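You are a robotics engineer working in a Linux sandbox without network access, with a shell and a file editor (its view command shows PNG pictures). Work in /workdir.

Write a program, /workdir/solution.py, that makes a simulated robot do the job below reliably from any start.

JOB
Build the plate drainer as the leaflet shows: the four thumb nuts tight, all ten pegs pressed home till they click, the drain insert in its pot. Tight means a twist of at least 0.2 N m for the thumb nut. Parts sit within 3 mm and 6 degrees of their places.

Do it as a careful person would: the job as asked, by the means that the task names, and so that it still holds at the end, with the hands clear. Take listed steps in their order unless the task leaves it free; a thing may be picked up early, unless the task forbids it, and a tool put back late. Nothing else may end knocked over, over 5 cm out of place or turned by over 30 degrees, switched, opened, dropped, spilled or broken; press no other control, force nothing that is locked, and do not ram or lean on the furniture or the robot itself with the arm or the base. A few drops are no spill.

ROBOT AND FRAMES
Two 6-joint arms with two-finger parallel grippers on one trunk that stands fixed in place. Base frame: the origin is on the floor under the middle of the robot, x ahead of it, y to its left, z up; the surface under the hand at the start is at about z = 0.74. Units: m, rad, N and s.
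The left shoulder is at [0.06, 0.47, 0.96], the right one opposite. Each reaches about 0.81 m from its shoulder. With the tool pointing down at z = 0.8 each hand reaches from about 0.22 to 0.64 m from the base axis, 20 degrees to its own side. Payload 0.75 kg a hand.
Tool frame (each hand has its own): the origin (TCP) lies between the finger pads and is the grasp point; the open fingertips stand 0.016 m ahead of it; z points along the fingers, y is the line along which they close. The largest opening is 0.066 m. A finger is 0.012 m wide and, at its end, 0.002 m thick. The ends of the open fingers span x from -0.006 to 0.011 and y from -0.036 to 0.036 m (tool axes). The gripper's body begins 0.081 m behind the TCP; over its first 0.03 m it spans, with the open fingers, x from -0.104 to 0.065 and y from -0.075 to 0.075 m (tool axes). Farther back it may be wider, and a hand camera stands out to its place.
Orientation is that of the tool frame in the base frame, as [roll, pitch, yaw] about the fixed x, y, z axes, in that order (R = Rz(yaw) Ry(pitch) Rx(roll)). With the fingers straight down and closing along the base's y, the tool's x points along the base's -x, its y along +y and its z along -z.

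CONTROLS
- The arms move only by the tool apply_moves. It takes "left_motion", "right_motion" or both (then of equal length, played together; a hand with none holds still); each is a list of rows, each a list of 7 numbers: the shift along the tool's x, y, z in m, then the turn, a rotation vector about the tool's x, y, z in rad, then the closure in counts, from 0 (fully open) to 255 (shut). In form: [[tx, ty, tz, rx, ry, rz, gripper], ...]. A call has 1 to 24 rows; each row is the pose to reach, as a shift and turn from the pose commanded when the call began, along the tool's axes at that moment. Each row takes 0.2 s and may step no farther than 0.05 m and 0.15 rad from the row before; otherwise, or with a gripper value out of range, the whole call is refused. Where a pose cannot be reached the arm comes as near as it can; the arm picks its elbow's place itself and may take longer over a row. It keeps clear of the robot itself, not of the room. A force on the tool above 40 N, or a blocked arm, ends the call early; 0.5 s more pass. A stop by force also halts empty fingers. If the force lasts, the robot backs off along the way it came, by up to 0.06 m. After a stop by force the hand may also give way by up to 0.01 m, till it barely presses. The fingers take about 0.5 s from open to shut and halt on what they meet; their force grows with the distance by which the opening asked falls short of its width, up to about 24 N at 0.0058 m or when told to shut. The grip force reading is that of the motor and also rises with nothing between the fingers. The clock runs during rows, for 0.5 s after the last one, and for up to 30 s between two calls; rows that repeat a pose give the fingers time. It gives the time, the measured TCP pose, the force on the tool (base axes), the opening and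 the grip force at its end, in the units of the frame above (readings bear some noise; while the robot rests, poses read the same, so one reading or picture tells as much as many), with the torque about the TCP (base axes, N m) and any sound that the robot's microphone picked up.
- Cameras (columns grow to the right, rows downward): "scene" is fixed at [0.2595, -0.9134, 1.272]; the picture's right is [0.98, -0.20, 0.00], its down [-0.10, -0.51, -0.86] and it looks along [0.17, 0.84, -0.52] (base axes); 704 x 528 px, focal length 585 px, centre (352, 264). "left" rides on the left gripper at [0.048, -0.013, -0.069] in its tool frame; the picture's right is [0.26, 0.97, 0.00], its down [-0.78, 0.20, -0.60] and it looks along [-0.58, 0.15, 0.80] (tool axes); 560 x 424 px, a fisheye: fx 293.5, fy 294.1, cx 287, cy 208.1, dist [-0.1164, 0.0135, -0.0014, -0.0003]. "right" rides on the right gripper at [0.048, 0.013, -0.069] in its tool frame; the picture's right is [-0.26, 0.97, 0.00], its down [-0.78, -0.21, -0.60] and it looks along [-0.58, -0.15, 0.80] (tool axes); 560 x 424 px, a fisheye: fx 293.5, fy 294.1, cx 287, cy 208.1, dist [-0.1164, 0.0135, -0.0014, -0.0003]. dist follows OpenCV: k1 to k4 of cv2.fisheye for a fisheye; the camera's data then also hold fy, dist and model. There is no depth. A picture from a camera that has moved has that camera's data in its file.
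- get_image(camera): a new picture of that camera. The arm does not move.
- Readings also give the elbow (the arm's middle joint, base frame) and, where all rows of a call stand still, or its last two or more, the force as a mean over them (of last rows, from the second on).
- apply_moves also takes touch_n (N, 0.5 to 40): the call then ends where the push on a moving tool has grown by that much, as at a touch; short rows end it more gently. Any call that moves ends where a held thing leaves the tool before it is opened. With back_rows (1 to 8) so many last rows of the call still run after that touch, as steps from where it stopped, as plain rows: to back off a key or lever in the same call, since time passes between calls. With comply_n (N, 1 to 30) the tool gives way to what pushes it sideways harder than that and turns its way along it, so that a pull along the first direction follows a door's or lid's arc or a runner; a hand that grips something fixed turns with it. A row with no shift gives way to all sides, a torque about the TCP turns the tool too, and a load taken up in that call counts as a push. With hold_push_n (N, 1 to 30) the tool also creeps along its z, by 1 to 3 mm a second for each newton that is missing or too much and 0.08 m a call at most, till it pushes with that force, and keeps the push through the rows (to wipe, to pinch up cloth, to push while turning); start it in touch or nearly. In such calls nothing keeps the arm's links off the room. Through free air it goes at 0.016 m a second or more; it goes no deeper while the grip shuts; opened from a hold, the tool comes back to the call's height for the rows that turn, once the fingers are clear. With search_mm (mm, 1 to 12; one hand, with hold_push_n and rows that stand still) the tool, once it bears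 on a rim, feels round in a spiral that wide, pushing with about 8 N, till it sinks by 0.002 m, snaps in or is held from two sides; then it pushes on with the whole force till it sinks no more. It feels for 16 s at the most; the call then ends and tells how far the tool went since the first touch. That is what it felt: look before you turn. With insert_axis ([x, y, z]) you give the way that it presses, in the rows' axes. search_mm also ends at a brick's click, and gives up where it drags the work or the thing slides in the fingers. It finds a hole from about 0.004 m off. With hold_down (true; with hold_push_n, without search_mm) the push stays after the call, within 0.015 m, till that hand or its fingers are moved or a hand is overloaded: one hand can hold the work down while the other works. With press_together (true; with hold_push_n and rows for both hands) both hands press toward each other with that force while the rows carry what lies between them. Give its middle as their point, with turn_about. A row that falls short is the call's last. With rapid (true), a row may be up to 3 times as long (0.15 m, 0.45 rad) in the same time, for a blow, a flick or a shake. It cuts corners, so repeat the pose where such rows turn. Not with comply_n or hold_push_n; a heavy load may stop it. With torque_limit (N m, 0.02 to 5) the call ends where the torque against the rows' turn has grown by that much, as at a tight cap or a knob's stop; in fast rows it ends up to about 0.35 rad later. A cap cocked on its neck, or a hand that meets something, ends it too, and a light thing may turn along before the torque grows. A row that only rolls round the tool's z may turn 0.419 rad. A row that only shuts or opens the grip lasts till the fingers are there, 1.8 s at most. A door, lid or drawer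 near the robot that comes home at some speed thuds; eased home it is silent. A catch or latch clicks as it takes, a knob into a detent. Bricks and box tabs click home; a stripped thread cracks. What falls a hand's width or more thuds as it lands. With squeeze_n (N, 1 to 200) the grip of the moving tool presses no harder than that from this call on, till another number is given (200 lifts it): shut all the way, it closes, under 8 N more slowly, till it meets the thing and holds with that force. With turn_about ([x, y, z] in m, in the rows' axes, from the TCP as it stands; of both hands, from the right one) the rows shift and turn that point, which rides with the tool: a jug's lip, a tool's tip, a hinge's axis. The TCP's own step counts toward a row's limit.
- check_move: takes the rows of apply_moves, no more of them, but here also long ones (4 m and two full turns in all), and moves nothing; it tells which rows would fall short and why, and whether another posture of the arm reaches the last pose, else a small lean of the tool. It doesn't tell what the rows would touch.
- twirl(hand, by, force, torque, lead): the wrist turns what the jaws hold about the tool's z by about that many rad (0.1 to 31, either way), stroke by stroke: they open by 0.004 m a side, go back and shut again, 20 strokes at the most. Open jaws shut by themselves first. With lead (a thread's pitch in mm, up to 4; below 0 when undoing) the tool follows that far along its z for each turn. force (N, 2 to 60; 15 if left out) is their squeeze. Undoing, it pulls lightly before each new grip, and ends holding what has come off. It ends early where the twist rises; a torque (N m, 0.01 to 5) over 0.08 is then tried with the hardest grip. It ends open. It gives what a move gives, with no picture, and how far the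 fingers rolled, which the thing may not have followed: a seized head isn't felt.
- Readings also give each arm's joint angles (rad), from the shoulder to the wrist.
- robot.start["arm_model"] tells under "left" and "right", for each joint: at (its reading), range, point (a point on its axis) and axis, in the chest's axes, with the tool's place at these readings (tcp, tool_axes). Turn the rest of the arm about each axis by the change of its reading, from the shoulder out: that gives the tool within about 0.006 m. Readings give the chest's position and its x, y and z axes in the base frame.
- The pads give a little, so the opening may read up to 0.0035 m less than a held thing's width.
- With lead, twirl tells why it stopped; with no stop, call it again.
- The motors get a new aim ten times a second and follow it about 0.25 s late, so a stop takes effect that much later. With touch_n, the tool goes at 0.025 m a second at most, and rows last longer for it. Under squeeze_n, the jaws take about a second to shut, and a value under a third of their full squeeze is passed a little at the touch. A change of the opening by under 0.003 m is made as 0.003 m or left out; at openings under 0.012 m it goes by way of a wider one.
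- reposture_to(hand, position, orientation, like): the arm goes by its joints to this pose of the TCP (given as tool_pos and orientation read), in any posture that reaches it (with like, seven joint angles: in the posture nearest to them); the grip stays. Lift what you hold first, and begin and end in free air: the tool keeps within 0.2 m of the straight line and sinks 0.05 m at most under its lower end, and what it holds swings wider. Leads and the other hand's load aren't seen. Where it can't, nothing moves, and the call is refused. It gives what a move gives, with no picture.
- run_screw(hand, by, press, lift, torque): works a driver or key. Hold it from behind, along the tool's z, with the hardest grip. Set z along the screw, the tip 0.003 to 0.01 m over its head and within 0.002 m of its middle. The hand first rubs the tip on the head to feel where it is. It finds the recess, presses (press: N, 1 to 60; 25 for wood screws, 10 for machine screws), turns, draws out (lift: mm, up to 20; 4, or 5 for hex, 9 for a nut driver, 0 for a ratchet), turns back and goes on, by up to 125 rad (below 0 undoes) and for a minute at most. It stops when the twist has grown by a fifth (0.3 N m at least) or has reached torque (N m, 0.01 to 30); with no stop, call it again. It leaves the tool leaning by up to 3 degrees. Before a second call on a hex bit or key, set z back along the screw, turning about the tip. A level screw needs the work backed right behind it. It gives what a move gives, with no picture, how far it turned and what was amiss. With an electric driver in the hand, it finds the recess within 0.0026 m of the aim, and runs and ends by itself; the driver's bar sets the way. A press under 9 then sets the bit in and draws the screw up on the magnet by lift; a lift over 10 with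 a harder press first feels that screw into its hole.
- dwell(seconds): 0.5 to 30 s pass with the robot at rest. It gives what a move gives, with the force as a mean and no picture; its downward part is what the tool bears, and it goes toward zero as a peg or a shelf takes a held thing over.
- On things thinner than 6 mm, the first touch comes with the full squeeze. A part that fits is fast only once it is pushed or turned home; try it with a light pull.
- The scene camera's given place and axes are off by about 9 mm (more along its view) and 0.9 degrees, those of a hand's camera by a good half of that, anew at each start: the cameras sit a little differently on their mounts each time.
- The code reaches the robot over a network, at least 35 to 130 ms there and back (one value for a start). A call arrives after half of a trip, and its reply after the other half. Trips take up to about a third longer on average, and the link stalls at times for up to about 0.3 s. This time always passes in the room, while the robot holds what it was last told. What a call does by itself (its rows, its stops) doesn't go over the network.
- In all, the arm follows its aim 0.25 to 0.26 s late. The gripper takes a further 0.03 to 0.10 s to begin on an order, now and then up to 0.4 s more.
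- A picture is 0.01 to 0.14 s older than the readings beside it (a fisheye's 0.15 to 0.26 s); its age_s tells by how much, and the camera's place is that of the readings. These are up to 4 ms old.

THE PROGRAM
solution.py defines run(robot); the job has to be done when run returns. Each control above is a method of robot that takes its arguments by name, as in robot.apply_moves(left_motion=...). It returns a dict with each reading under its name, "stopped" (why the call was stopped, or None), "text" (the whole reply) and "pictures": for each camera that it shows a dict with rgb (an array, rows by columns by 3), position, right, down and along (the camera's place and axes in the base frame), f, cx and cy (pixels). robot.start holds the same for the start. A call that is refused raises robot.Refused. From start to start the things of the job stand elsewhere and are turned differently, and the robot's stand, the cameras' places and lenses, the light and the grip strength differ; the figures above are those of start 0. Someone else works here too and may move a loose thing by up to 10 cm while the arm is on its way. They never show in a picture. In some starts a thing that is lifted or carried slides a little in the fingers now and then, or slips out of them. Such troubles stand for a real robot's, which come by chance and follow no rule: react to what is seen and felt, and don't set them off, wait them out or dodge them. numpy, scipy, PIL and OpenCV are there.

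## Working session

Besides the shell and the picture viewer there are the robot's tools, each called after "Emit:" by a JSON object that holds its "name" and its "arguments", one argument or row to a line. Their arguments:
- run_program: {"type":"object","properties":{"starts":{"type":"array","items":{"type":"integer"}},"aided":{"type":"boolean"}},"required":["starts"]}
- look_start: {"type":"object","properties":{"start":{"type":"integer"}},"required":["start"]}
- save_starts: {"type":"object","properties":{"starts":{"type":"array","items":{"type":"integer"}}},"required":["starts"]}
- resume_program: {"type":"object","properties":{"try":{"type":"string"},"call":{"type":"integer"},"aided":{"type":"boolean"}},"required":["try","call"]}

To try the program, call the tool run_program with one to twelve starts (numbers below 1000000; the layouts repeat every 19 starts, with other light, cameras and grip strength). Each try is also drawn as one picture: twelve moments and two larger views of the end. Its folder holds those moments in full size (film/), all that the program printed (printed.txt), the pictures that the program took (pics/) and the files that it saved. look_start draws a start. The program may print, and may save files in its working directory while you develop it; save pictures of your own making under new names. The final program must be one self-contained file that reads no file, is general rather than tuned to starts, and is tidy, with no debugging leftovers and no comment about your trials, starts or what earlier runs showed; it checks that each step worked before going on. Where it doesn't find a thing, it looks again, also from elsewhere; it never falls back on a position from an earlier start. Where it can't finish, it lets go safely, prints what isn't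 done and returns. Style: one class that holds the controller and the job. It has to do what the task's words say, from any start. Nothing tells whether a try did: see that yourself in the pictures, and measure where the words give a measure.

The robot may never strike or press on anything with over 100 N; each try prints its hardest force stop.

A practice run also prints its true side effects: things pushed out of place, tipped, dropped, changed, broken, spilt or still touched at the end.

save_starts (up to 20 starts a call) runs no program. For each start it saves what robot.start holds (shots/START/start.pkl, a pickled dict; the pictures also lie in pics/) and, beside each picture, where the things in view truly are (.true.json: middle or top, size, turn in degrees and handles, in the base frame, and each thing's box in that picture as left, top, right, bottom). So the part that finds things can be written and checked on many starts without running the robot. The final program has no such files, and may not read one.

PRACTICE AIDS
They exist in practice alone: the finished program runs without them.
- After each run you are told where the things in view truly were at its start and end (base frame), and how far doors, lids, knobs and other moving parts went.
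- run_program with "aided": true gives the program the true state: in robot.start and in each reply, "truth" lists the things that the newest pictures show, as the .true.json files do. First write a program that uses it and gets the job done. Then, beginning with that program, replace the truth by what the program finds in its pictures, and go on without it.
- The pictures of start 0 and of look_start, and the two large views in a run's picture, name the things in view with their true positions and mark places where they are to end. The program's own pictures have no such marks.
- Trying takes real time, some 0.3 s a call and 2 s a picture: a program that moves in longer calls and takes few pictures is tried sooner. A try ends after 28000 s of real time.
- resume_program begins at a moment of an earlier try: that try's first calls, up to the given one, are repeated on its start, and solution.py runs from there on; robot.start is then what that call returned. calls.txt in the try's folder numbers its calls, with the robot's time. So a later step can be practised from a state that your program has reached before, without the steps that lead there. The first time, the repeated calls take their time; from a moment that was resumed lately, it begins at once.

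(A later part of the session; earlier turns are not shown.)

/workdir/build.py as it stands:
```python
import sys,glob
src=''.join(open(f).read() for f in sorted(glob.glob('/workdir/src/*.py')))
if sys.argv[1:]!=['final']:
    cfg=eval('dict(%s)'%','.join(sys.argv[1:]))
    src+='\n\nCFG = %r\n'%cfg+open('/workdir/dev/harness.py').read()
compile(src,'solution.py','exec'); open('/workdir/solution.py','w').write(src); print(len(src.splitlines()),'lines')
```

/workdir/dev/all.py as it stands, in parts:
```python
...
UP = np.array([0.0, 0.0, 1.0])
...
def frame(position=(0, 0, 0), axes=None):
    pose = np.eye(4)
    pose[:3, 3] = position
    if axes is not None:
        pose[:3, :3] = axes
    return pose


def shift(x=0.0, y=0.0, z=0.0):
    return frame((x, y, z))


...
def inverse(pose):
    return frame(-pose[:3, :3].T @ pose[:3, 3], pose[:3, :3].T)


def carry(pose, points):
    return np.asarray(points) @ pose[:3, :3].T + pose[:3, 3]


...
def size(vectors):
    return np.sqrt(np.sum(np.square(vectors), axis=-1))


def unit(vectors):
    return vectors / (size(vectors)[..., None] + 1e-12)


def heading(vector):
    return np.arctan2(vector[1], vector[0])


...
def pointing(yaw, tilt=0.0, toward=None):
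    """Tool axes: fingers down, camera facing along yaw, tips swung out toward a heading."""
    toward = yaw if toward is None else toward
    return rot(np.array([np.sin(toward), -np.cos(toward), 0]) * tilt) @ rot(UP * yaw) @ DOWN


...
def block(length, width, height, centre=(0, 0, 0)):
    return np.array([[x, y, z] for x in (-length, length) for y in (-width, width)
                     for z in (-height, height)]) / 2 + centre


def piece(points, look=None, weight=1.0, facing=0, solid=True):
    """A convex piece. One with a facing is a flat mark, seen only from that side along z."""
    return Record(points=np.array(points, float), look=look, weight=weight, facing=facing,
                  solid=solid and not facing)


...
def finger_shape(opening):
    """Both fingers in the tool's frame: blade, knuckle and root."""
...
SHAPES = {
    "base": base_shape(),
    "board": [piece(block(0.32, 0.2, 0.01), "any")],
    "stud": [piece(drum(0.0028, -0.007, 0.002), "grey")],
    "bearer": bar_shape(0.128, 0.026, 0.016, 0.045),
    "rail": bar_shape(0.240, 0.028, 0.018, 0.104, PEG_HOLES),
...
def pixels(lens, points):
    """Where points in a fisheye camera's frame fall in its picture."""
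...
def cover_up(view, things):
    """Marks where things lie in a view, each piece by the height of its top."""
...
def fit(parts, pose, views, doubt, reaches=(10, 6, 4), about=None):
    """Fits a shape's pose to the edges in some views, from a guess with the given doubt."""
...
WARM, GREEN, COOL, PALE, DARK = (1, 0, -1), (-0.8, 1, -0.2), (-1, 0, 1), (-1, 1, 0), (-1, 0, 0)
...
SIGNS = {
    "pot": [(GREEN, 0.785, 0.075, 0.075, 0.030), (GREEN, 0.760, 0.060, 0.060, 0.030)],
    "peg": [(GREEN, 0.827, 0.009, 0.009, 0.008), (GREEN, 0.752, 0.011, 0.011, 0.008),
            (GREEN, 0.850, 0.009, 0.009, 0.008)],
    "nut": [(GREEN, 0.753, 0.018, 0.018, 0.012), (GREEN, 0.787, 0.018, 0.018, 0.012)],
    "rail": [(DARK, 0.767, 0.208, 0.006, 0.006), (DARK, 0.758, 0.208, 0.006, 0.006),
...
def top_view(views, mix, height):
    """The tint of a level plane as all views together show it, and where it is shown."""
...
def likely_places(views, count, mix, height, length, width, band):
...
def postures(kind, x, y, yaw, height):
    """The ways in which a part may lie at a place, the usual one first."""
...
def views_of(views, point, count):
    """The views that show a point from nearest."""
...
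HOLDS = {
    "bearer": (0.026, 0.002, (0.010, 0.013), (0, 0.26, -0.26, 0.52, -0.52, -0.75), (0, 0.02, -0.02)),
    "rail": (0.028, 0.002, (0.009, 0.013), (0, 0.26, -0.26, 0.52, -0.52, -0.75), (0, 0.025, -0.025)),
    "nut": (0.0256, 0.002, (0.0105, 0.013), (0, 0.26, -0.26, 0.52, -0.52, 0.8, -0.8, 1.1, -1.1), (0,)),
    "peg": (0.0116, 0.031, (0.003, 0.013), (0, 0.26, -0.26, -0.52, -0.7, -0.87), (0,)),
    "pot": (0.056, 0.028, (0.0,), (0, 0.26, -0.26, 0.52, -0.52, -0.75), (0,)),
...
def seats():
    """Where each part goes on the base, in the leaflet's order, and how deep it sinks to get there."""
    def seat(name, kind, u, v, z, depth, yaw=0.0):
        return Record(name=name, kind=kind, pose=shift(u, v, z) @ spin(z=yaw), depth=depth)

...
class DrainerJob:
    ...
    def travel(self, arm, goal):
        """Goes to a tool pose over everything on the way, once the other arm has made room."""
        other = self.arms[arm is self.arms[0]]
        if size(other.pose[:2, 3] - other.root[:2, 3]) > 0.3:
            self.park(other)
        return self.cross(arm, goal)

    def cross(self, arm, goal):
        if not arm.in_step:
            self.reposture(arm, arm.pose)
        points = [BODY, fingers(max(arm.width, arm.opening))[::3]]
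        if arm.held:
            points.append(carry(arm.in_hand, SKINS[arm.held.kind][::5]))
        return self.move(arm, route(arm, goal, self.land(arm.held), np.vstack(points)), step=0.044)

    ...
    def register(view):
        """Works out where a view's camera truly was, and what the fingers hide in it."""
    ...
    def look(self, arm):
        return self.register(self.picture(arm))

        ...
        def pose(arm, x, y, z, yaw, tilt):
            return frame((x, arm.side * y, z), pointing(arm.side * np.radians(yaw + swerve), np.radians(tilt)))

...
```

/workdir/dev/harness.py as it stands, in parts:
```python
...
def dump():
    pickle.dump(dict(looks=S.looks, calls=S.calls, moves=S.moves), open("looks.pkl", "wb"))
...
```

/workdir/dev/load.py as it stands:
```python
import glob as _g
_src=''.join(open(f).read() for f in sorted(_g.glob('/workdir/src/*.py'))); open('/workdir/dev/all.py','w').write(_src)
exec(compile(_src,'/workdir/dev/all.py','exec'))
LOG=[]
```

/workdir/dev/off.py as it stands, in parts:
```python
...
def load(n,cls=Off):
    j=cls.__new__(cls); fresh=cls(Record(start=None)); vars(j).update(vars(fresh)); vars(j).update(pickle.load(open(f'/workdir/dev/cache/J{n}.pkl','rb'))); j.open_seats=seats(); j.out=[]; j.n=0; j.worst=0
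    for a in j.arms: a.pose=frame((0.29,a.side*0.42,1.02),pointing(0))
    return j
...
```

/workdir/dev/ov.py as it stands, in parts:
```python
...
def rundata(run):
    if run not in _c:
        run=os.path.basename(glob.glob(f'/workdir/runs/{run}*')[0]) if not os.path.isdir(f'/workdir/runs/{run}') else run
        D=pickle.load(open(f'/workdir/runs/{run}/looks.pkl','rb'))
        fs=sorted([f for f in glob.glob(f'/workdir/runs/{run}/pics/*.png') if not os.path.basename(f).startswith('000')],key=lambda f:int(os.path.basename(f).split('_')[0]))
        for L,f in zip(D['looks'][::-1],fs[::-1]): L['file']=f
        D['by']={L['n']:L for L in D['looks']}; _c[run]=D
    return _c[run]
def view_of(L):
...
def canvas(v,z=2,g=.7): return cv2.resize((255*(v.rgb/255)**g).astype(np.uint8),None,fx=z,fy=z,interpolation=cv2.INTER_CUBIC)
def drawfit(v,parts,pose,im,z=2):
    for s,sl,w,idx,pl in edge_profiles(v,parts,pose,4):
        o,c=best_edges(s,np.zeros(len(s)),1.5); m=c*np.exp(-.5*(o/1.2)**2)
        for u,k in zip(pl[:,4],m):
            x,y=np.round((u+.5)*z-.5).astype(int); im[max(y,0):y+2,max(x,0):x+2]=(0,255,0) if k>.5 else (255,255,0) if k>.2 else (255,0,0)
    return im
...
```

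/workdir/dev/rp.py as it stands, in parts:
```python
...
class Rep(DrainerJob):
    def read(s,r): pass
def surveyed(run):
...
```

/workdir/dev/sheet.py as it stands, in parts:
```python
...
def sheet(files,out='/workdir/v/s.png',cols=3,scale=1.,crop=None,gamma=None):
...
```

View /workdir/v/s.png

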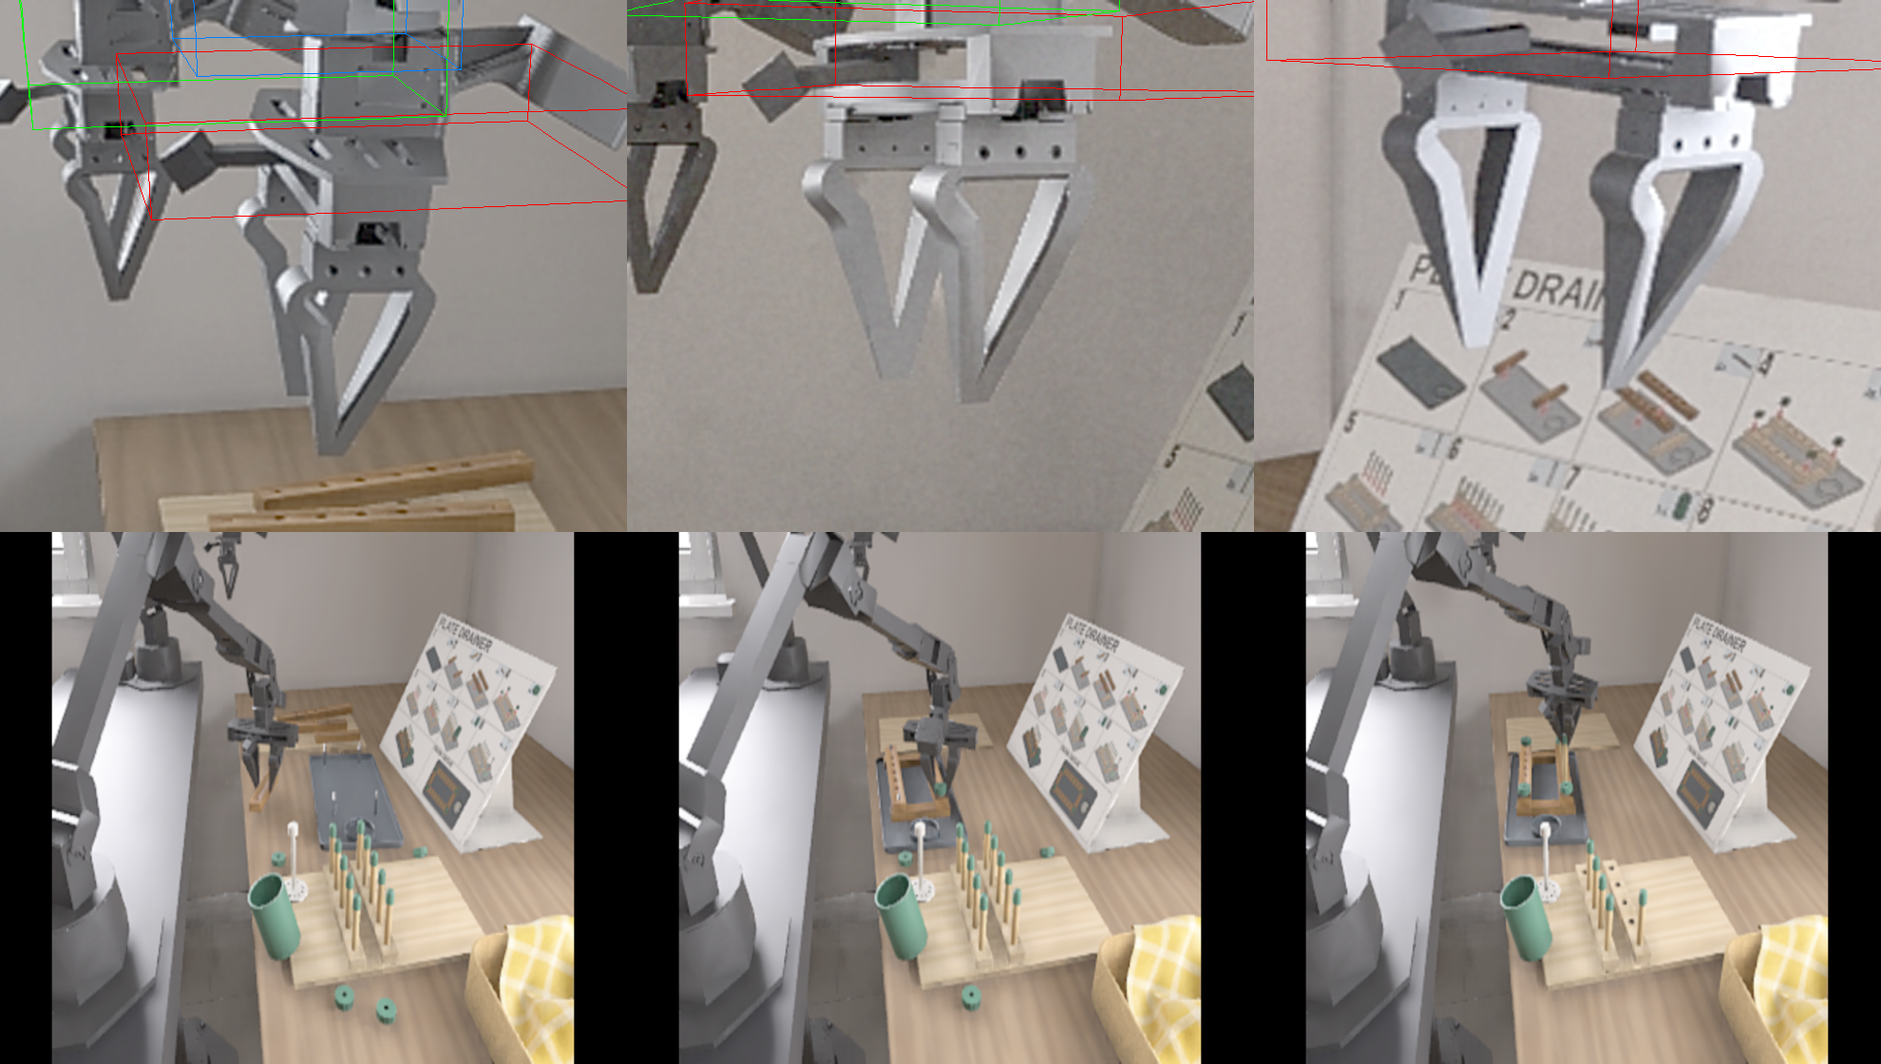

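```bash
cd /workdir; cat > ex/body.py <<'EOF'
L,R=job.arms
job.travel(R,frame((0.42,-0.10,0.86),pointing(np.pi/2)))
job.cross(L,frame((0.40,0.12,0.93),pointing(-np.pi/2,0.85)))
out=[]
for yaw,op in ((np.pi/2,.066),(np.pi/4,.066),(0,.066),(0,.02),(-np.pi/4,.02),(np.pi,.02),(np.pi,.066)):
    R.opening=op; job.cross(R,frame((0.42,-0.10,0.86),pointing(yaw))); job.robot.dwell(seconds=.5); v=job.look(L); out.append((v.camera,v.lens,R.pose,R.width,v.rgb.astype(np.uint8)))
pickle.dump(out,open('body.pkl','wb'))
EOF
python3 build.py "resume='/workdir/runs/039_start38/ck/42.pkl'" "script='/workdir/ex/body.py'"
```

```text
1941 lines
```

Emit:
{"name": "resume_program", "arguments": {
  "try": "039_start38",
  "call": 42
}}

```text
start 38: the program ran to its end; ended at 90 s after 25 calls; force stops 0; side effects: none; picture: runs/040_start38/film.png
truly, at the start (base frame, m): drainer base middle [0.523, -0.039, 0.764], turned -96.0 degrees; short bearer middle [0.327, -0.031, 0.748], turned 66.0 degrees; peg rail middle [0.477, 0.285, 0.759], turned -2.0 degrees; short bearer middle [0.554, 0.216, 0.758], turned -2.0 degrees; peg rail middle [0.52, 0.363, 0.759], turned 11.0 degrees; cutlery pot middle [0.312, -0.386, 0.786], turned 99.0 degrees; drain insert middle [0.354, -0.294, 0.8], turned 57.0 degrees; thumb nut middle [0.447, -0.513, 0.747], turned -42.0 degrees; thumb nut middle [0.337, -0.21, 0.747], turned -84.0 degrees; thumb nut middle [0.608, -0.245, 0.751], turned -2.0 degrees; thumb nut middle [0.396, -0.486, 0.747], turned 95.0 degrees; plate peg middle [0.425, -0.279, 0.792], turned -90.0 degrees; plate peg middle [0.425, -0.317, 0.792], turned -90.0 degrees; plate peg middle [0.425, -0.355, 0.792], turned -90.0 degrees; plate peg middle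 [0.425, -0.393, 0.792], turned -90.0 degrees; plate peg middle [0.425, -0.431, 0.792], turned -90.0 degrees
truly, at the end (base frame, m): drainer base middle [0.523, -0.039, 0.764], turned -96.0 degrees; short bearer middle [0.327, -0.031, 0.748], turned 66.0 degrees; peg rail middle [0.477, 0.285, 0.759], turned -2.0 degrees; short bearer middle [0.554, 0.216, 0.758], turned -2.0 degrees; peg rail middle [0.52, 0.363, 0.759], turned 11.0 degrees; cutlery pot middle [0.312, -0.386, 0.786], turned 99.0 degrees; drain insert middle [0.354, -0.294, 0.8], turned 57.0 degrees; thumb nut middle [0.447, -0.513, 0.747], turned -42.0 degrees; thumb nut middle [0.337, -0.21, 0.747], turned -84.0 degrees; thumb nut middle [0.608, -0.245, 0.751], turned -2.0 degrees; thumb nut middle [0.396, -0.486, 0.747], turned 95.0 degrees; plate peg middle [0.425, -0.279, 0.792], turned -90.0 degrees; plate peg middle [0.425, -0.317, 0.792], turned -90.0 degrees; plate peg middle [0.425, -0.355, 0.792], turned -90.0 degrees; plate peg middle [0.425, -0.393, 0.792], turned -90.0 degrees; plate peg middle [0.425, -0.431, 0.792], turned -90.0 degrees
calls 67 sim 89 wall 103
```

```bash
cd /workdir; cat > dev/t4.py <<'EOF'
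exec(open('/workdir/dev/rp.py').read())
def B(x0,x1,y,z0,z1): return block((x1-x0)/1000,2*y/1000,(z1-z0)/1000,((x0+x1)/2000,0,(z0+z1)/2000))
boxes=[B(-45,28,75,-105,-81),B(-112,-45,25,-135,-94),B(28,65,30,-95,-70),B(-40,35,40,-200,-105)]
ims=[]
for cam,lens,T,w,rgb in pickle.load(open('runs/040_start38/body.pkl','rb'))[:7]:
    # rectified, upright view toward the hand
    c=T@shift(z=-0.09); al=unit(c[:3,3]-cam[:3,3]); ri=unit(np.cross(al,UP)); V=frame(cam[:3,3],np.c_[ri,np.cross(al,ri),al]); f=520; N=620
    g=np.dstack([*(np.indices((N,N))[::-1]-N/2)/f,np.ones((N,N))])
    im=cv2.remap(rgb,pixels(lens,g@(inverse(cam)@V)[:3,:3].T).astype(np.float32),None,cv2.INTER_CUBIC); im=(255*(im/255)**.55).astype(np.uint8)
    def proj(P): p=carry(inverse(V),P); return p[:,:2]/p[:,2:]*f+N/2
    for b,col in zip(boxes,((255,0,0),(0,255,0),(0,128,255),(255,255,0))):
        for i in range(8):
            for k in (1,2,4):
                if not i&k: cv2.polylines(im,[np.round(proj(carry(T,b[[i,i|k]]))).astype(np.int32)],False,col,1)
    for p in finger_shape(w):
        cv2.polylines(im,[cv2.convexHull(np.round(proj(carry(T,p.points))).astype(np.int32))],True,(255,0,255),1)
    ims.append(im)
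sheet([ims[i] for i in (0,1,2,3,4,5)],'v/s.png',3,1)
EOF
./py dev/t4.py
```

```text
(no output)
```

View /workdir/v/s.png

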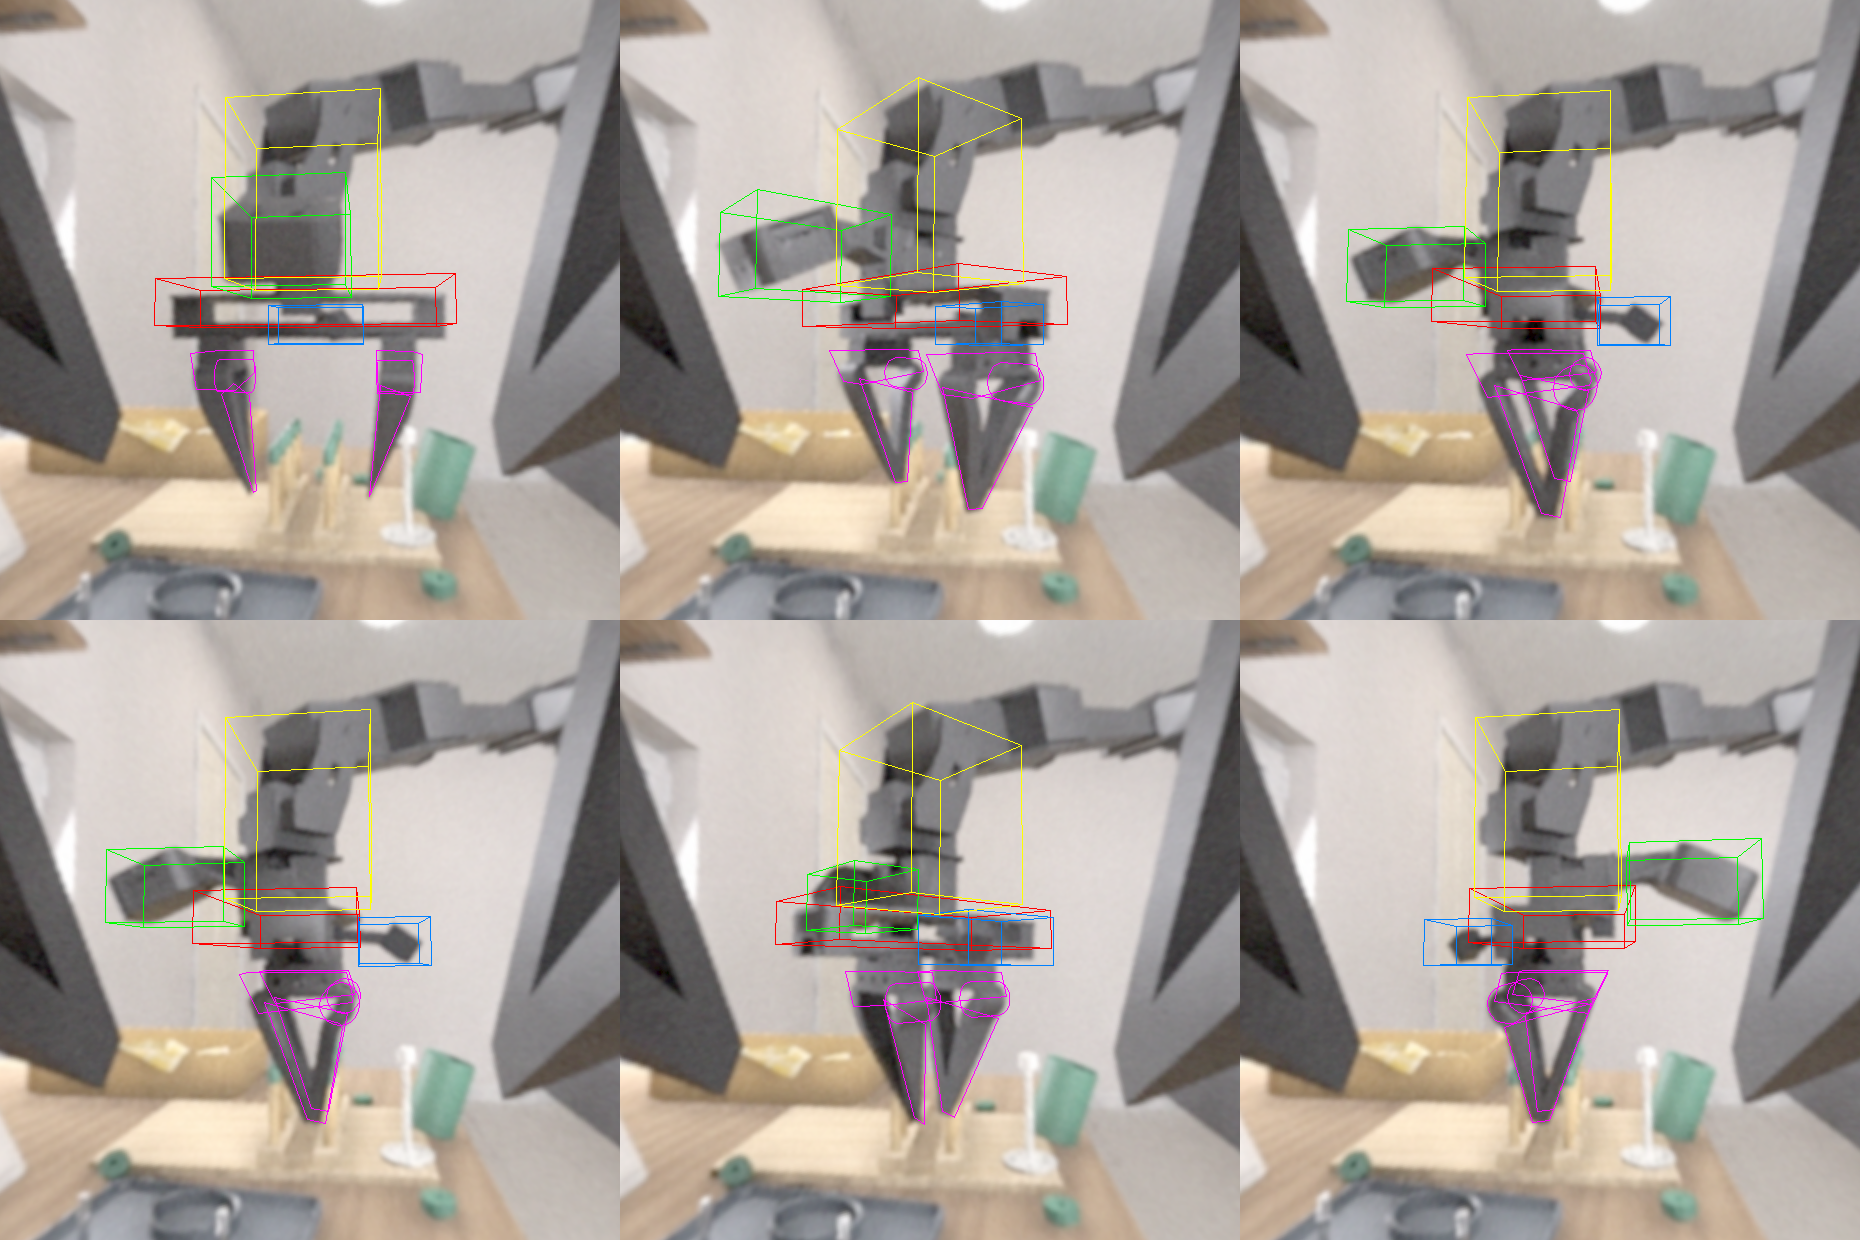

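```bash
cd /workdir; cat > dev/t5.py <<'EOF'
exec(open('/workdir/dev/rp.py').read())
import re
SE={s.name:s for s in seats()}
HOLES=[piece(carry(SE[r].pose,p.points),'hole',1.0,1) for r in('far rail','near rail') for p in SHAPES['rail'][5:]]
for run in sys.argv[2:]:
    D=rundata(run); txt=open(glob.glob('runs/'+run+'*')[0]+'/log.txt').read().split('\n'); ev=[]
    for i,l in enumerate(txt):
        s=l.strip()
        if s.startswith('look #'): n=int(s[6:])
        if s.startswith('- aim'): aim=s
        if s.startswith('> enter') and sys.argv[1] in s: name=' '.join(s.split('(')[0].split()[3:]); cur=n; k=None
        m=re.match(r'#(\d+) \S+ app \w+ \(([^)]*)\)',s)
        if m: pos=np.array(eval(m[2]))/1000
        if s.startswith('< enter') and 'cur' in dir() and cur: ev.append((cur,name,pos,s[8:],aim)); cur=None
    for n,name,pos,res,aim in ev:
        L=D['by'][n]; v=view_of(L); seat=SE[name]; base=[t for t in v.things if t.kind=='base'][0]
        ih=max([f for f in L['fits'] if f['kind']==seat.kind],key=lambda f:f['score'])['pose']
        part=pos+L['pose'][:3,:3]@ih[:3,3]
        cover_up(v,[t for t in v.things if t.kind in HOLDS]); o='%s #%d %s old %s'%(name,n,res[:1],np.round((np.array(eval(aim.split('= ')[1].split('l')[0]))/1000+UP*seat.depth-part)*1000,1))
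        for parts,dz in ((SHAPES['base'],.0018),(SHAPES['base']+HOLES,.0018),(SHAPES['base']+HOLES,.0003)):
            r=fit(parts,base.pose,[v],[0.003,0.003,dz,0.005,0.005,0.02],(14,8,4)); g=r.pose@seat.pose
            st=fit(SHAPES["stud"], g, [v], [0.0007, 0.0007, 0.0001, 0.001, 0.001, 0.001], (6, 4))
            o+=' | s%.2f n%d z%.1f %s'%(r.score,r.count,g[2,3]*1000,np.round((g[:3,3]+UP*seat.depth-part)*1000,1))
        print(o,'stud %.2f'%st.score,st.count,np.round((st.pose-g)[:2,3]*1000,1))
EOF
./py dev/t5.py nut 039_start38 039_start41 039_start42
```

```text
far right nut #167 T old [-0.2 -0.2  1.8] | s0.94 n146 z787.2 [ 0.3 -0.2  1.7] | s0.95 n198 z787.4 [ 0.1 -0.2  1.9] | s0.95 n198 z787.3 [ 0.1 -0.1  1.8] stud 0.00 0 [0. 0.]
near right nut #231 T old [ 0.  -0.2  1.7] | s0.85 n272 z787.7 [0.4 0.1 1.3] | s0.87 n320 z787.6 [0.3 0.1 1.2] | s0.86 n319 z787.3 [0.3 0.1 1. ] stud 0.00 0 [0. 0.]
far left nut #329 T old [0.5 0.2 2.5] | s0.87 n55 z787.0 [ 0.9 -0.4  2.6] | s0.87 n121 z786.1 [ 1.2 -0.4  1.7] | s0.85 n116 z786.5 [ 1.2 -0.3  2.1] stud 0.07 4 [0. 0.]
near left nut #414 T old [0.7 0.1 1.7] | s0.93 n108 z786.9 [ 1.  -0.3  1.3] | s0.91 n144 z786.3 [ 1.  -0.3  0.7] | s0.90 n144 z786.6 [ 1.  -0.2  1. ] stud 0.00 0 [0. 0.]
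far right nut #241 T old [0.9 1.1 3.3] | s0.85 n158 z787.3 [0.9 1.2 3.3] | s0.85 n189 z787.2 [0.8 1.2 3.2] | s0.85 n189 z787.2 [0.8 1.2 3.2] stud 0.00 0 [0. 0.]
near right nut #311 T old [-0.8  0.6  3.2] | s0.82 n240 z787.6 [-0.3  0.8  3.1] | s0.81 n287 z787.0 [-0.4  0.7  2.5] | s0.79 n287 z787.2 [-0.4  0.7  2.7] stud 0.00 0 [0. 0.]
far left nut #397 F old [-0.4  0.3  0.3] | s0.87 n51 z786.6 [-0.9 -0.4  2.1] | s0.85 n67 z785.2 [-0.1 -0.4  0.8] | s0.64 n71 z786.9 [ 0.5 -0.7  2.5] stud 0.00 0 [0. 0.]
far left nut #403 F old [ 0.1  0.6 -0.2] | s0.88 n54 z786.9 [-0.2 -0.2  1.7] | s0.86 n73 z786.1 [ 0.3 -0.2  1. ] | s0.82 n72 z786.6 [ 0.7 -0.2  1.4] stud 0.00 0 [0. 0.]
far left nut #409 F old [ 0.7 -0.5 -0.3] | s0.88 n53 z786.8 [ 0.7 -1.3  1.7] | s0.86 n72 z786.3 [ 1.  -1.3  1.2] | s0.83 n71 z786.5 [ 1.2 -1.3  1.5] stud 0.00 0 [0. 0.]
far left nut #418 F old [-3.1  1.5 -1.2] | s0.89 n52 z786.7 [-3.   0.7 -1.4] | s0.86 n71 z785.9 [-2.4  0.8 -2.1] | s0.80 n70 z786.7 [-1.7  0.6 -1.4] stud 0.00 0 [0. 0.]
far left nut #423 T old [ 0.8 -0.6 -0.2] | s0.90 n52 z786.8 [ 0.6 -1.4  1.7] | s0.86 n72 z786.1 [ 1.1 -1.4  1. ] | s0.82 n72 z786.6 [ 1.5 -1.4  1.5] stud 0.00 0 [0. 0.]
near left nut #513 F old [ 1.5 -0.7  0.9] | s0.93 n84 z786.9 [ 1.5 -0.9 -1. ] | s0.92 n121 z786.1 [ 1.5 -0.9 -1.8] | s0.90 n121 z786.4 [ 1.5 -0.8 -1.5] stud 0.00 0 [0. 0.]
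near left nut #521 T old [ 0.5 -0.4  3.8] | s0.93 n84 z786.9 [ 0.4 -0.5  2. ] | s0.93 n120 z786.8 [ 0.5 -0.5  1.9] | s0.92 n120 z786.9 [ 0.5 -0.5  2. ] stud 0.00 0 [0. 0.]
near left nut #593 T old [ 2.7 -1.   6.9] | s0.75 n91 z787.2 [ 2.7 -1.   6.9] | s0.62 n110 z787.2 [ 2.7 -1.   7. ] | s0.62 n110 z787.0 [ 2.7 -0.9  6.7] stud 0.00 0 [0. 0.]
far right nut #199 T old [-0.1 -0.1  1.3] | s0.85 n202 z787.0 [-0.8  1.5  1.2] | s0.87 n261 z787.0 [-0.9  1.4  1.1] | s0.87 n261 z787.0 [-0.9  1.4  1.1] stud 0.08 5 [-0. -0.]
near right nut #272 T old [-0.2  0.2  1.9] | s0.83 n287 z787.1 [ 0.1  1.1 -0.2] | s0.84 n335 z787.4 [0.1 1.  0.1] | s0.83 n335 z787.1 [ 0.   1.  -0.2] stud 0.26 2 [-0. -0.]
```

```bash
cd /workdir; sed -i "s/ih=max(\[f for f in L\['fits'\] if f\['kind'\]==seat.kind\],key=lambda f:f\['score'\])\['pose'\]/ih=max([f for f in L['fits'] if f['kind']==(seat.kind if seat.kind!='peg' else None)],key=lambda f:f['score'])['pose']/; s/part=pos+L\['pose'\]\[:3,:3\]@ih\[:3,3\]/part=pos+L['pose'][:3,:3]@(ih@sole(seat.kind))[:3,3]-sole(seat.kind)[:3,3]/; s/print(o,'stud.*/print(o.replace('peg ','').replace(' of the','').replace(' row',''))/" dev/t5.py; ./py dev/t5.py peg 039_start38 039_start41
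```

```text
1 far #485 T old [-0.7 -1.8  8.5] | s0.96 n53 z808.7 [ 0.4 -1.3  7.1] | s0.95 n68 z809.4 [-0.2 -1.6  7.8] | s0.94 n69 z809.1 [-0.  -1.5  7.5]
2 far #521 F old [-1.6 -2.8 -2.2] | s0.95 n57 z809.3 [-1.4 -3.2 -1.5] | s0.93 n71 z809.6 [-1.8 -3.1 -1.2] | s0.91 n74 z809.1 [-1.5 -2.9 -1.7]
2 far #529 T old [1.7 1.6 6.4] | s0.94 n60 z809.6 [1.8 1.  6.8] | s0.88 n82 z809.5 [1.7 1.4 6.7] | s0.87 n82 z809.2 [1.9 1.5 6.4]
3 far #573 T old [-1.5 -1.6  7.4] | s0.93 n63 z809.5 [-0.7 -0.6  6.7] | s0.90 n88 z809.6 [-1.  -1.4  6.8] | s0.90 n86 z809.3 [-0.9 -1.4  6.5]
4 far #604 T old [0.2 0.4 7.3] | s0.94 n79 z809.6 [1.1 1.7 6.3] | s0.88 n136 z809.2 [0.9 0.3 5.9] | s0.88 n135 z809.1 [1.  0.3 5.8]
5 far #636 F old [-0.7 -1.2 -3.2] | s0.93 n83 z809.6 [-0.1  0.8 -2.3] | s0.93 n132 z809.3 [-0.3 -1.6 -2.6] | s0.92 n132 z809.0 [-0.3 -1.4 -2.9]
5 far #642 T old [1.3 1.4 4.6] | s0.94 n82 z809.8 [2.  3.  4.7] | s0.95 n127 z809.5 [1.8 0.9 4.4] | s0.92 n131 z809.1 [1.9 1.3 4. ]
1 near #669 T old [1.  0.3 7.3] | s0.95 n34 z808.9 [1.2 1.5 5.7] | s0.96 n42 z809.3 [1.2 0.9 6.1] | s0.96 n42 z809.2 [1.2 1.  6. ]
2 near #702 F old [-1.7 -0.3 -1. ] | s0.83 n37 z808.8 [-1.5  1.4 -1.9] | s0.83 n45 z809.2 [-1.6 -0.1 -1.6] | s0.82 n45 z809.1 [-1.6 -0.  -1.7]
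2 near #711 T old [0.4 0.8 7.3] | s0.81 n37 z809.4 [0.8 2.3 6.3] | s0.79 n48 z809.7 [0.6 1.1 6.5] | s0.86 n44 z809.2 [0.7 1.4 6. ]
3 near #746 F old [-0.9 -2.5 -0.8] | s0.92 n60 z809.6 [-0.6 -1.4 -1.4] | s0.94 n84 z809.4 [-0.9 -2.5 -1.5] | s0.94 n83 z809.0 [-0.9 -2.4 -1.9]
3 near #753 T old [1.3 1.7 4.6] | s0.94 n63 z810.1 [1.1 1.2 5.7] | s0.93 n84 z809.9 [1.1 1.6 5.5] | s0.90 n86 z809.0 [1.  1.7 4.6]
4 near #781 T old [-0.3  0.   6.6] | s0.92 n69 z810.0 [-0.2  1.1  6.7] | s0.91 n90 z809.7 [-0.4  0.1  6.4] | s0.86 n91 z809.0 [-0.3  0.3  5.7]
5 near #812 T old [1.3 1.  8.4] | s0.90 n174 z809.5 [1.4 1.2 6.8] | s0.90 n174 z809.5 [1.4 1.2 6.8] | s0.89 n174 z809.1 [1.3 1.1 6.3]
1 far #661 F old [-0.2  0.4  2.7] | s0.94 n63 z808.7 [0.3 0.9 0.8] | s0.90 n93 z808.6 [0.5 1.2 0.6] | s0.90 n92 z808.7 [0.5 1.2 0.7]
1 far #666 F old [-0.4  1.   1.7] | s0.93 n64 z808.8 [-0.1  0.8  0.8] | s0.89 n95 z808.6 [0.2 1.1 0.6] | s0.89 n95 z808.7 [0.2 1.2 0.7]
1 far #671 F old [-0.9 -0.6  1.3] | s0.94 n63 z808.6 [-0.4 -0.3 -0.7] | s0.88 n95 z808.4 [-0.2 -0.  -0.8] | s0.88 n94 z808.6 [-0.2  0.1 -0.7]
1 far #676 T old [ 0.  -1.1  9. ] | s0.94 n61 z808.9 [ 0.6 -1.2  7.9] | s0.90 n90 z808.7 [ 0.7 -1.   7.8] | s0.90 n89 z808.8 [ 0.7 -1.   7.8]
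2 far #708 T old [-0.3  0.4  7.2] | s0.92 n58 z808.0 [0.2 0.2 6.2] | s0.90 n78 z807.9 [0.2 0.6 6.1] | s0.86 n78 z808.6 [-0.   0.2  6.7]
3 far #741 T old [-0.4 -0.3  6.1] | s0.50 n60 z808.7 [-1.   1.7  7.8] | s0.83 n70 z805.8 [ 0.2 -0.1  4.9] | s0.54 n75 z808.9 [-1.4 -0.6  7.9]
4 far #776 T old [-0.4 -0.2  8.9] | s0.85 n57 z808.6 [1.  1.3 7. ] | s0.84 n88 z808.4 [0.8 0.1 6.7] | s0.81 n89 z808.9 [ 0.5 -0.6  7.3]
5 far #804 F old [-0.8 -1.1  1. ] | s0.89 n68 z808.9 [-0.  -0.8  0. ] | s0.84 n117 z808.7 [-0.2 -1.4 -0.2] | s0.83 n118 z809.0 [-0.2 -1.8  0.2]
5 far #811 F old [-1.5 -1.4  0.9] | s0.90 n67 z808.7 [-0.9 -1.8 -0.1] | s0.84 n119 z808.5 [-0.9 -1.6 -0.3] | s0.83 n118 z809.0 [-1.  -2.2  0.2]
5 far #815 T old [-0.3 -0.4  6.7] | s0.91 n67 z808.8 [-0.2 -1.1  7.2] | s0.85 n117 z808.5 [-0.1 -0.6  6.9] | s0.83 n117 z809.0 [-0.2 -1.1  7.4]
1 near #845 T old [-0.3  0.3  8.4] | s0.78 n37 z808.7 [-0.5 -0.3  6.6] | s0.74 n43 z808.3 [-0.5  0.1  6.2] | s0.65 n49 z808.9 [-0.5 -0.4  6.8]
2 near #877 F old [-0.8 -2.8 -3.8] | s0.90 n29 z808.4 [-1.8 -4.  -3.5] | s0.83 n38 z808.8 [-1.4 -3.  -3.1] | s0.81 n38 z809.0 [-1.4 -3.  -2.9]
2 near #884 T old [-0.1  0.8  6. ] | s0.92 n30 z808.3 [-0.6  0.1  5.1] | s0.82 n37 z808.8 [-0.2  0.9  5.6] | s0.80 n37 z809.0 [-0.2  0.9  5.8]
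3 near #914 F old [-0.9 -0.9  1.4] | s0.91 n33 z808.2 [-1.7 -1.8  0.4] | s0.83 n42 z809.1 [-1.2 -0.9  1.2] | s0.83 n42 z809.0 [-1.2 -0.8  1.1]
3 near #919 F old [-0.9 -2.  -1.7] | s0.91 n31 z808.5 [-2.  -3.5 -1.3] | s0.84 n43 z808.7 [-1.7 -2.3 -1.1] | s0.84 n43 z809.0 [-1.6 -2.3 -0.8]
3 near #923 F old [-1.4 -1.   0.9] | s0.91 n31 z809.4 [-1.8 -0.4 -1.1] | s0.89 n41 z809.7 [-1.4 -0.4 -0.9] | s0.88 n41 z809.1 [-1.3 -0.1 -1.4]
3 near #930 F old [-0.6 -0.  -1. ] | s0.92 n31 z808.2 [-1.3 -0.9 -2. ] | s0.82 n40 z809.0 [-0.8  0.2 -1.1] | s0.82 n40 z809.0 [-0.8  0.2 -1.1]
3 near #939 F old [-0.1 -1.6 -2. ] | s0.91 n31 z808.5 [-0.8 -2.7 -2.9] | s0.83 n42 z808.9 [-0.4 -1.3 -2.5] | s0.82 n42 z809.0 [-0.4 -1.3 -2.4]
3 near #946 T old [-0.2  1.3  5.8] | s0.92 n30 z808.4 [-0.9  0.2  4.8] | s0.82 n41 z809.1 [-0.4  1.5  5.4] | s0.82 n41 z809.0 [-0.4  1.6  5.4]
```

```bash
cd /workdir; ./py dev/ov.py 039_start42 283 285 287 -c 3 -s 0.55; cp v/s.png v/s1.png; cat > dev/t6.py <<'EOF'
exec(open('/workdir/dev/rp.py').read())
D=rundata('039_start42'); V=[view_of(D['by'][n]) for n in (283,285,287)]; known=V[-1].things
for v in V: cover_up(v,known)
for sign in SIGNS['nut']:
    P=likely_places(V,1,*sign); print(sign[1],np.round(np.array(P)[:,:2]*1000).tolist())
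for g in postures('nut',.341,-.113,0,.753):
    r=fit(SHAPES['nut'],g,V,[.008,.008,.005,.2,.2,.1],(9,5,4)); print('%.2f'%r.score,r.count,r.pose[:3,3]*1000,r.pose[:3,2])
print(len(views_of(V,np.array([.341,-.113,.753]),5)))
J=pickle.load(open('dev/cache/J42.pkl','rb')); print([(t.kind,t.pose[:3,3]*1000) for t in J['things'] if t.kind in('bearer','rail','board')])
J=pickle.load(open('dev/cache/J23.pkl','rb')); print([(t.kind,t.pose[:3,3]*1000) for t in J['things'] if t.kind in('bearer','rail','board')])
EOF
./py dev/t6.py
```

```text
0.753 [[342.0, -111.0], [702.0, -129.0], [345.0, -213.0], [180.0, -264.0], [303.0, -168.0]]
0.787 [[531.0, -195.0], [336.0, -114.0], [645.0, 54.0], [666.0, 66.0], [432.0, -96.0], [636.0, -120.0], [684.0, 75.0], [669.0, 96.0], [312.0, 33.0]]
0.27 148 [ 339.31 -111.91  754.41] [-0.02 -0.02  1.  ]
0.29 153 [ 339.82 -112.29  756.36] [-0.01 -0.58  0.81]
0.28 134 [ 341.14 -114.86  751.63] [ 0.42 -0.45  0.79]
0.27 138 [ 339.48 -115.87  750.71] [ 0.67 -0.02  0.74]
0.28 150 [ 338.4  -113.49  753.  ] [0.43 0.5  0.75]
0.30 143 [ 341.82 -115.87  750.91] [0.04 0.67 0.74]
0.28 147 [ 340.76 -113.16  754.35] [-0.47  0.39  0.79]
0.29 148 [ 341.85 -112.83  753.57] [-0.72  0.07  0.7 ]
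0.28 147 [ 342.55 -115.44  753.19] [-0.48 -0.41  0.77]
0.32 98 [ 340.19 -109.47  755.55] [-0.01 -1.    0.05]
0.33 99 [ 338.44 -112.23  755.05] [ 0.72 -0.7  -0.02]
0.21 95 [ 337.97 -112.46  755.03] [1.   0.   0.03]
0.29 85 [ 342.48 -113.59  753.14] [0.69 0.72 0.01]
0.32 105 [ 340.53 -114.03  754.74] [ 0.01  0.99 -0.11]
0.37 121 [ 339.94 -113.66  757.63] [-0.69  0.72 -0.03]
0.19 102 [ 343.29 -111.93  755.62] [-1.   -0.01  0.02]
0.28 89 [ 345.51 -111.12  752.58] [-0.71 -0.7   0.02]
0.39 119 [ 339.27 -112.08  758.4 ] [ 0.03 -0.   -1.  ]
3
[('rail', array([456.73, 320.97, 758.21])), ('rail', array([413.09, 404.15, 759.19])), ('bearer', array([356.1 , 162.47, 746.54])), ('board', array([ 478.77, -303.2 ,  744.23])), ('board', array([461.13, 322.7 , 744.46]))]
[('rail', array([414.62, 402.21, 758.3 ])), ('rail', array([458.57, 318.83, 758.12])), ('bearer', array([338.4 , -13.71, 748.24])), ('bearer', array([358.46, 160.12, 746.07])), ('board', array([463.07, 319.59, 743.42]))]
```

View /workdir/v/s1.png

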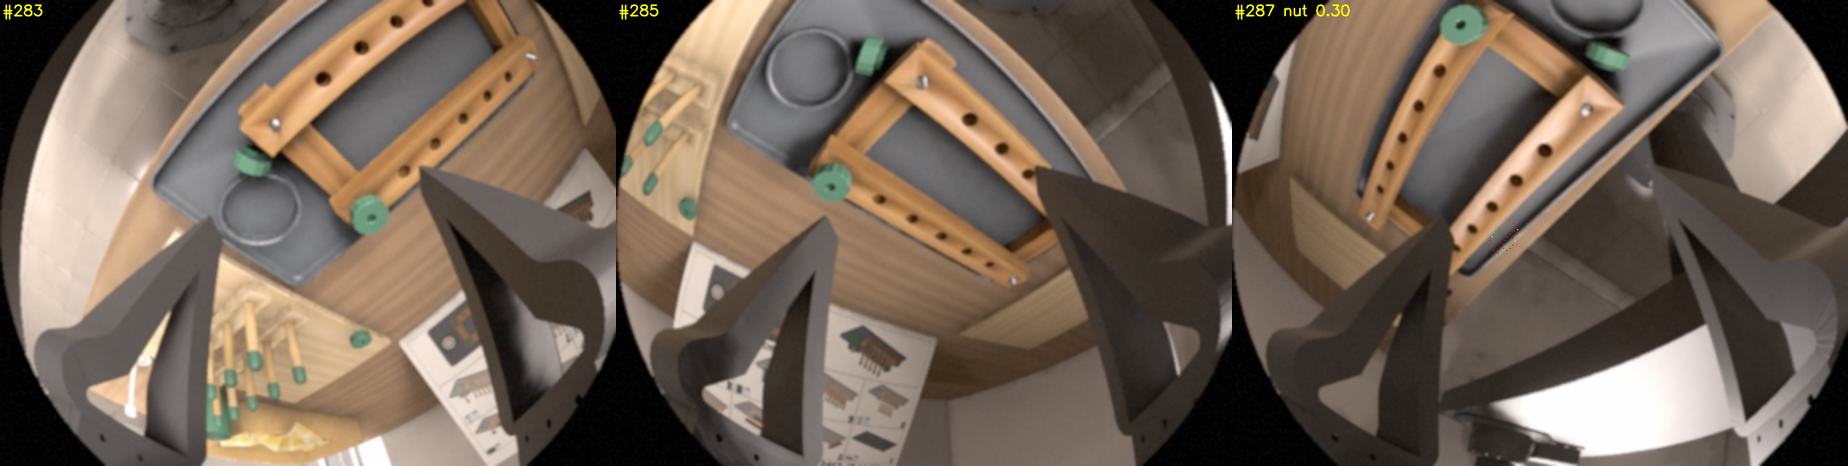

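```bash
cd /workdir; cat > dev/t6.py <<'EOF'
exec(open('/workdir/dev/rp.py').read())
j,V=surveyed('039_start42'); J=pickle.load(open('dev/cache/J42.pkl','rb'))
for a,b in zip(j.arms,J['arms']): vars(a).update(vars(b))
for v in V: j.register(v); cover_up(v,[t for t in J['things'] if t.kind not in('board','insert')])
for sign in SIGNS['bearer']:
    P=np.array(likely_places(V,2,*sign)); print(sign[1],len(P),[(i,np.round(p*1000)) for i,p in enumerate(P) if size(p[:2]-(.338,-.014))<.04])
near=views_of(V,np.array([.338,-.014,.757]),5); print(len(near))
g=[t.pose for t in pickle.load(open('dev/cache/J23.pkl','rb'))['things'] if t.kind=='bearer'][0]
r=fit(SHAPES['bearer'],g,near,[.008,.008,.005,.01,.01,.1],(9,5,4)); print(r.score,r.count,r.scores,r.pose[:3,3],heading(r.pose[:,0]))
ims=[drawfit(v,SHAPES['bearer'],r.pose,canvas(v,2)) for v in near]
im,sh=top_view(V,DARK,.757); ims.append(cv2.resize(np.dstack([np.clip((im+5.6)*150,0,255).astype(np.uint8)]*3)[20:126,170:310],(1120,848)))
sheet(ims,'v/s.png',3,.55)
EOF
./py dev/t6.py
```

```text
0.757 27 [(1, array([  336.,   -10., -1840.])), (13, array([ 345.,  -15., 1077.]))]
0.766 27 []
0.755 10 [(9, array([ 336.,    0., 1125.]))]
5
0.5695002516442785 320 [0.39 0.94 0.   0.76 0.  ] [ 0.34 -0.01  0.75] -1.8428155980660423
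```

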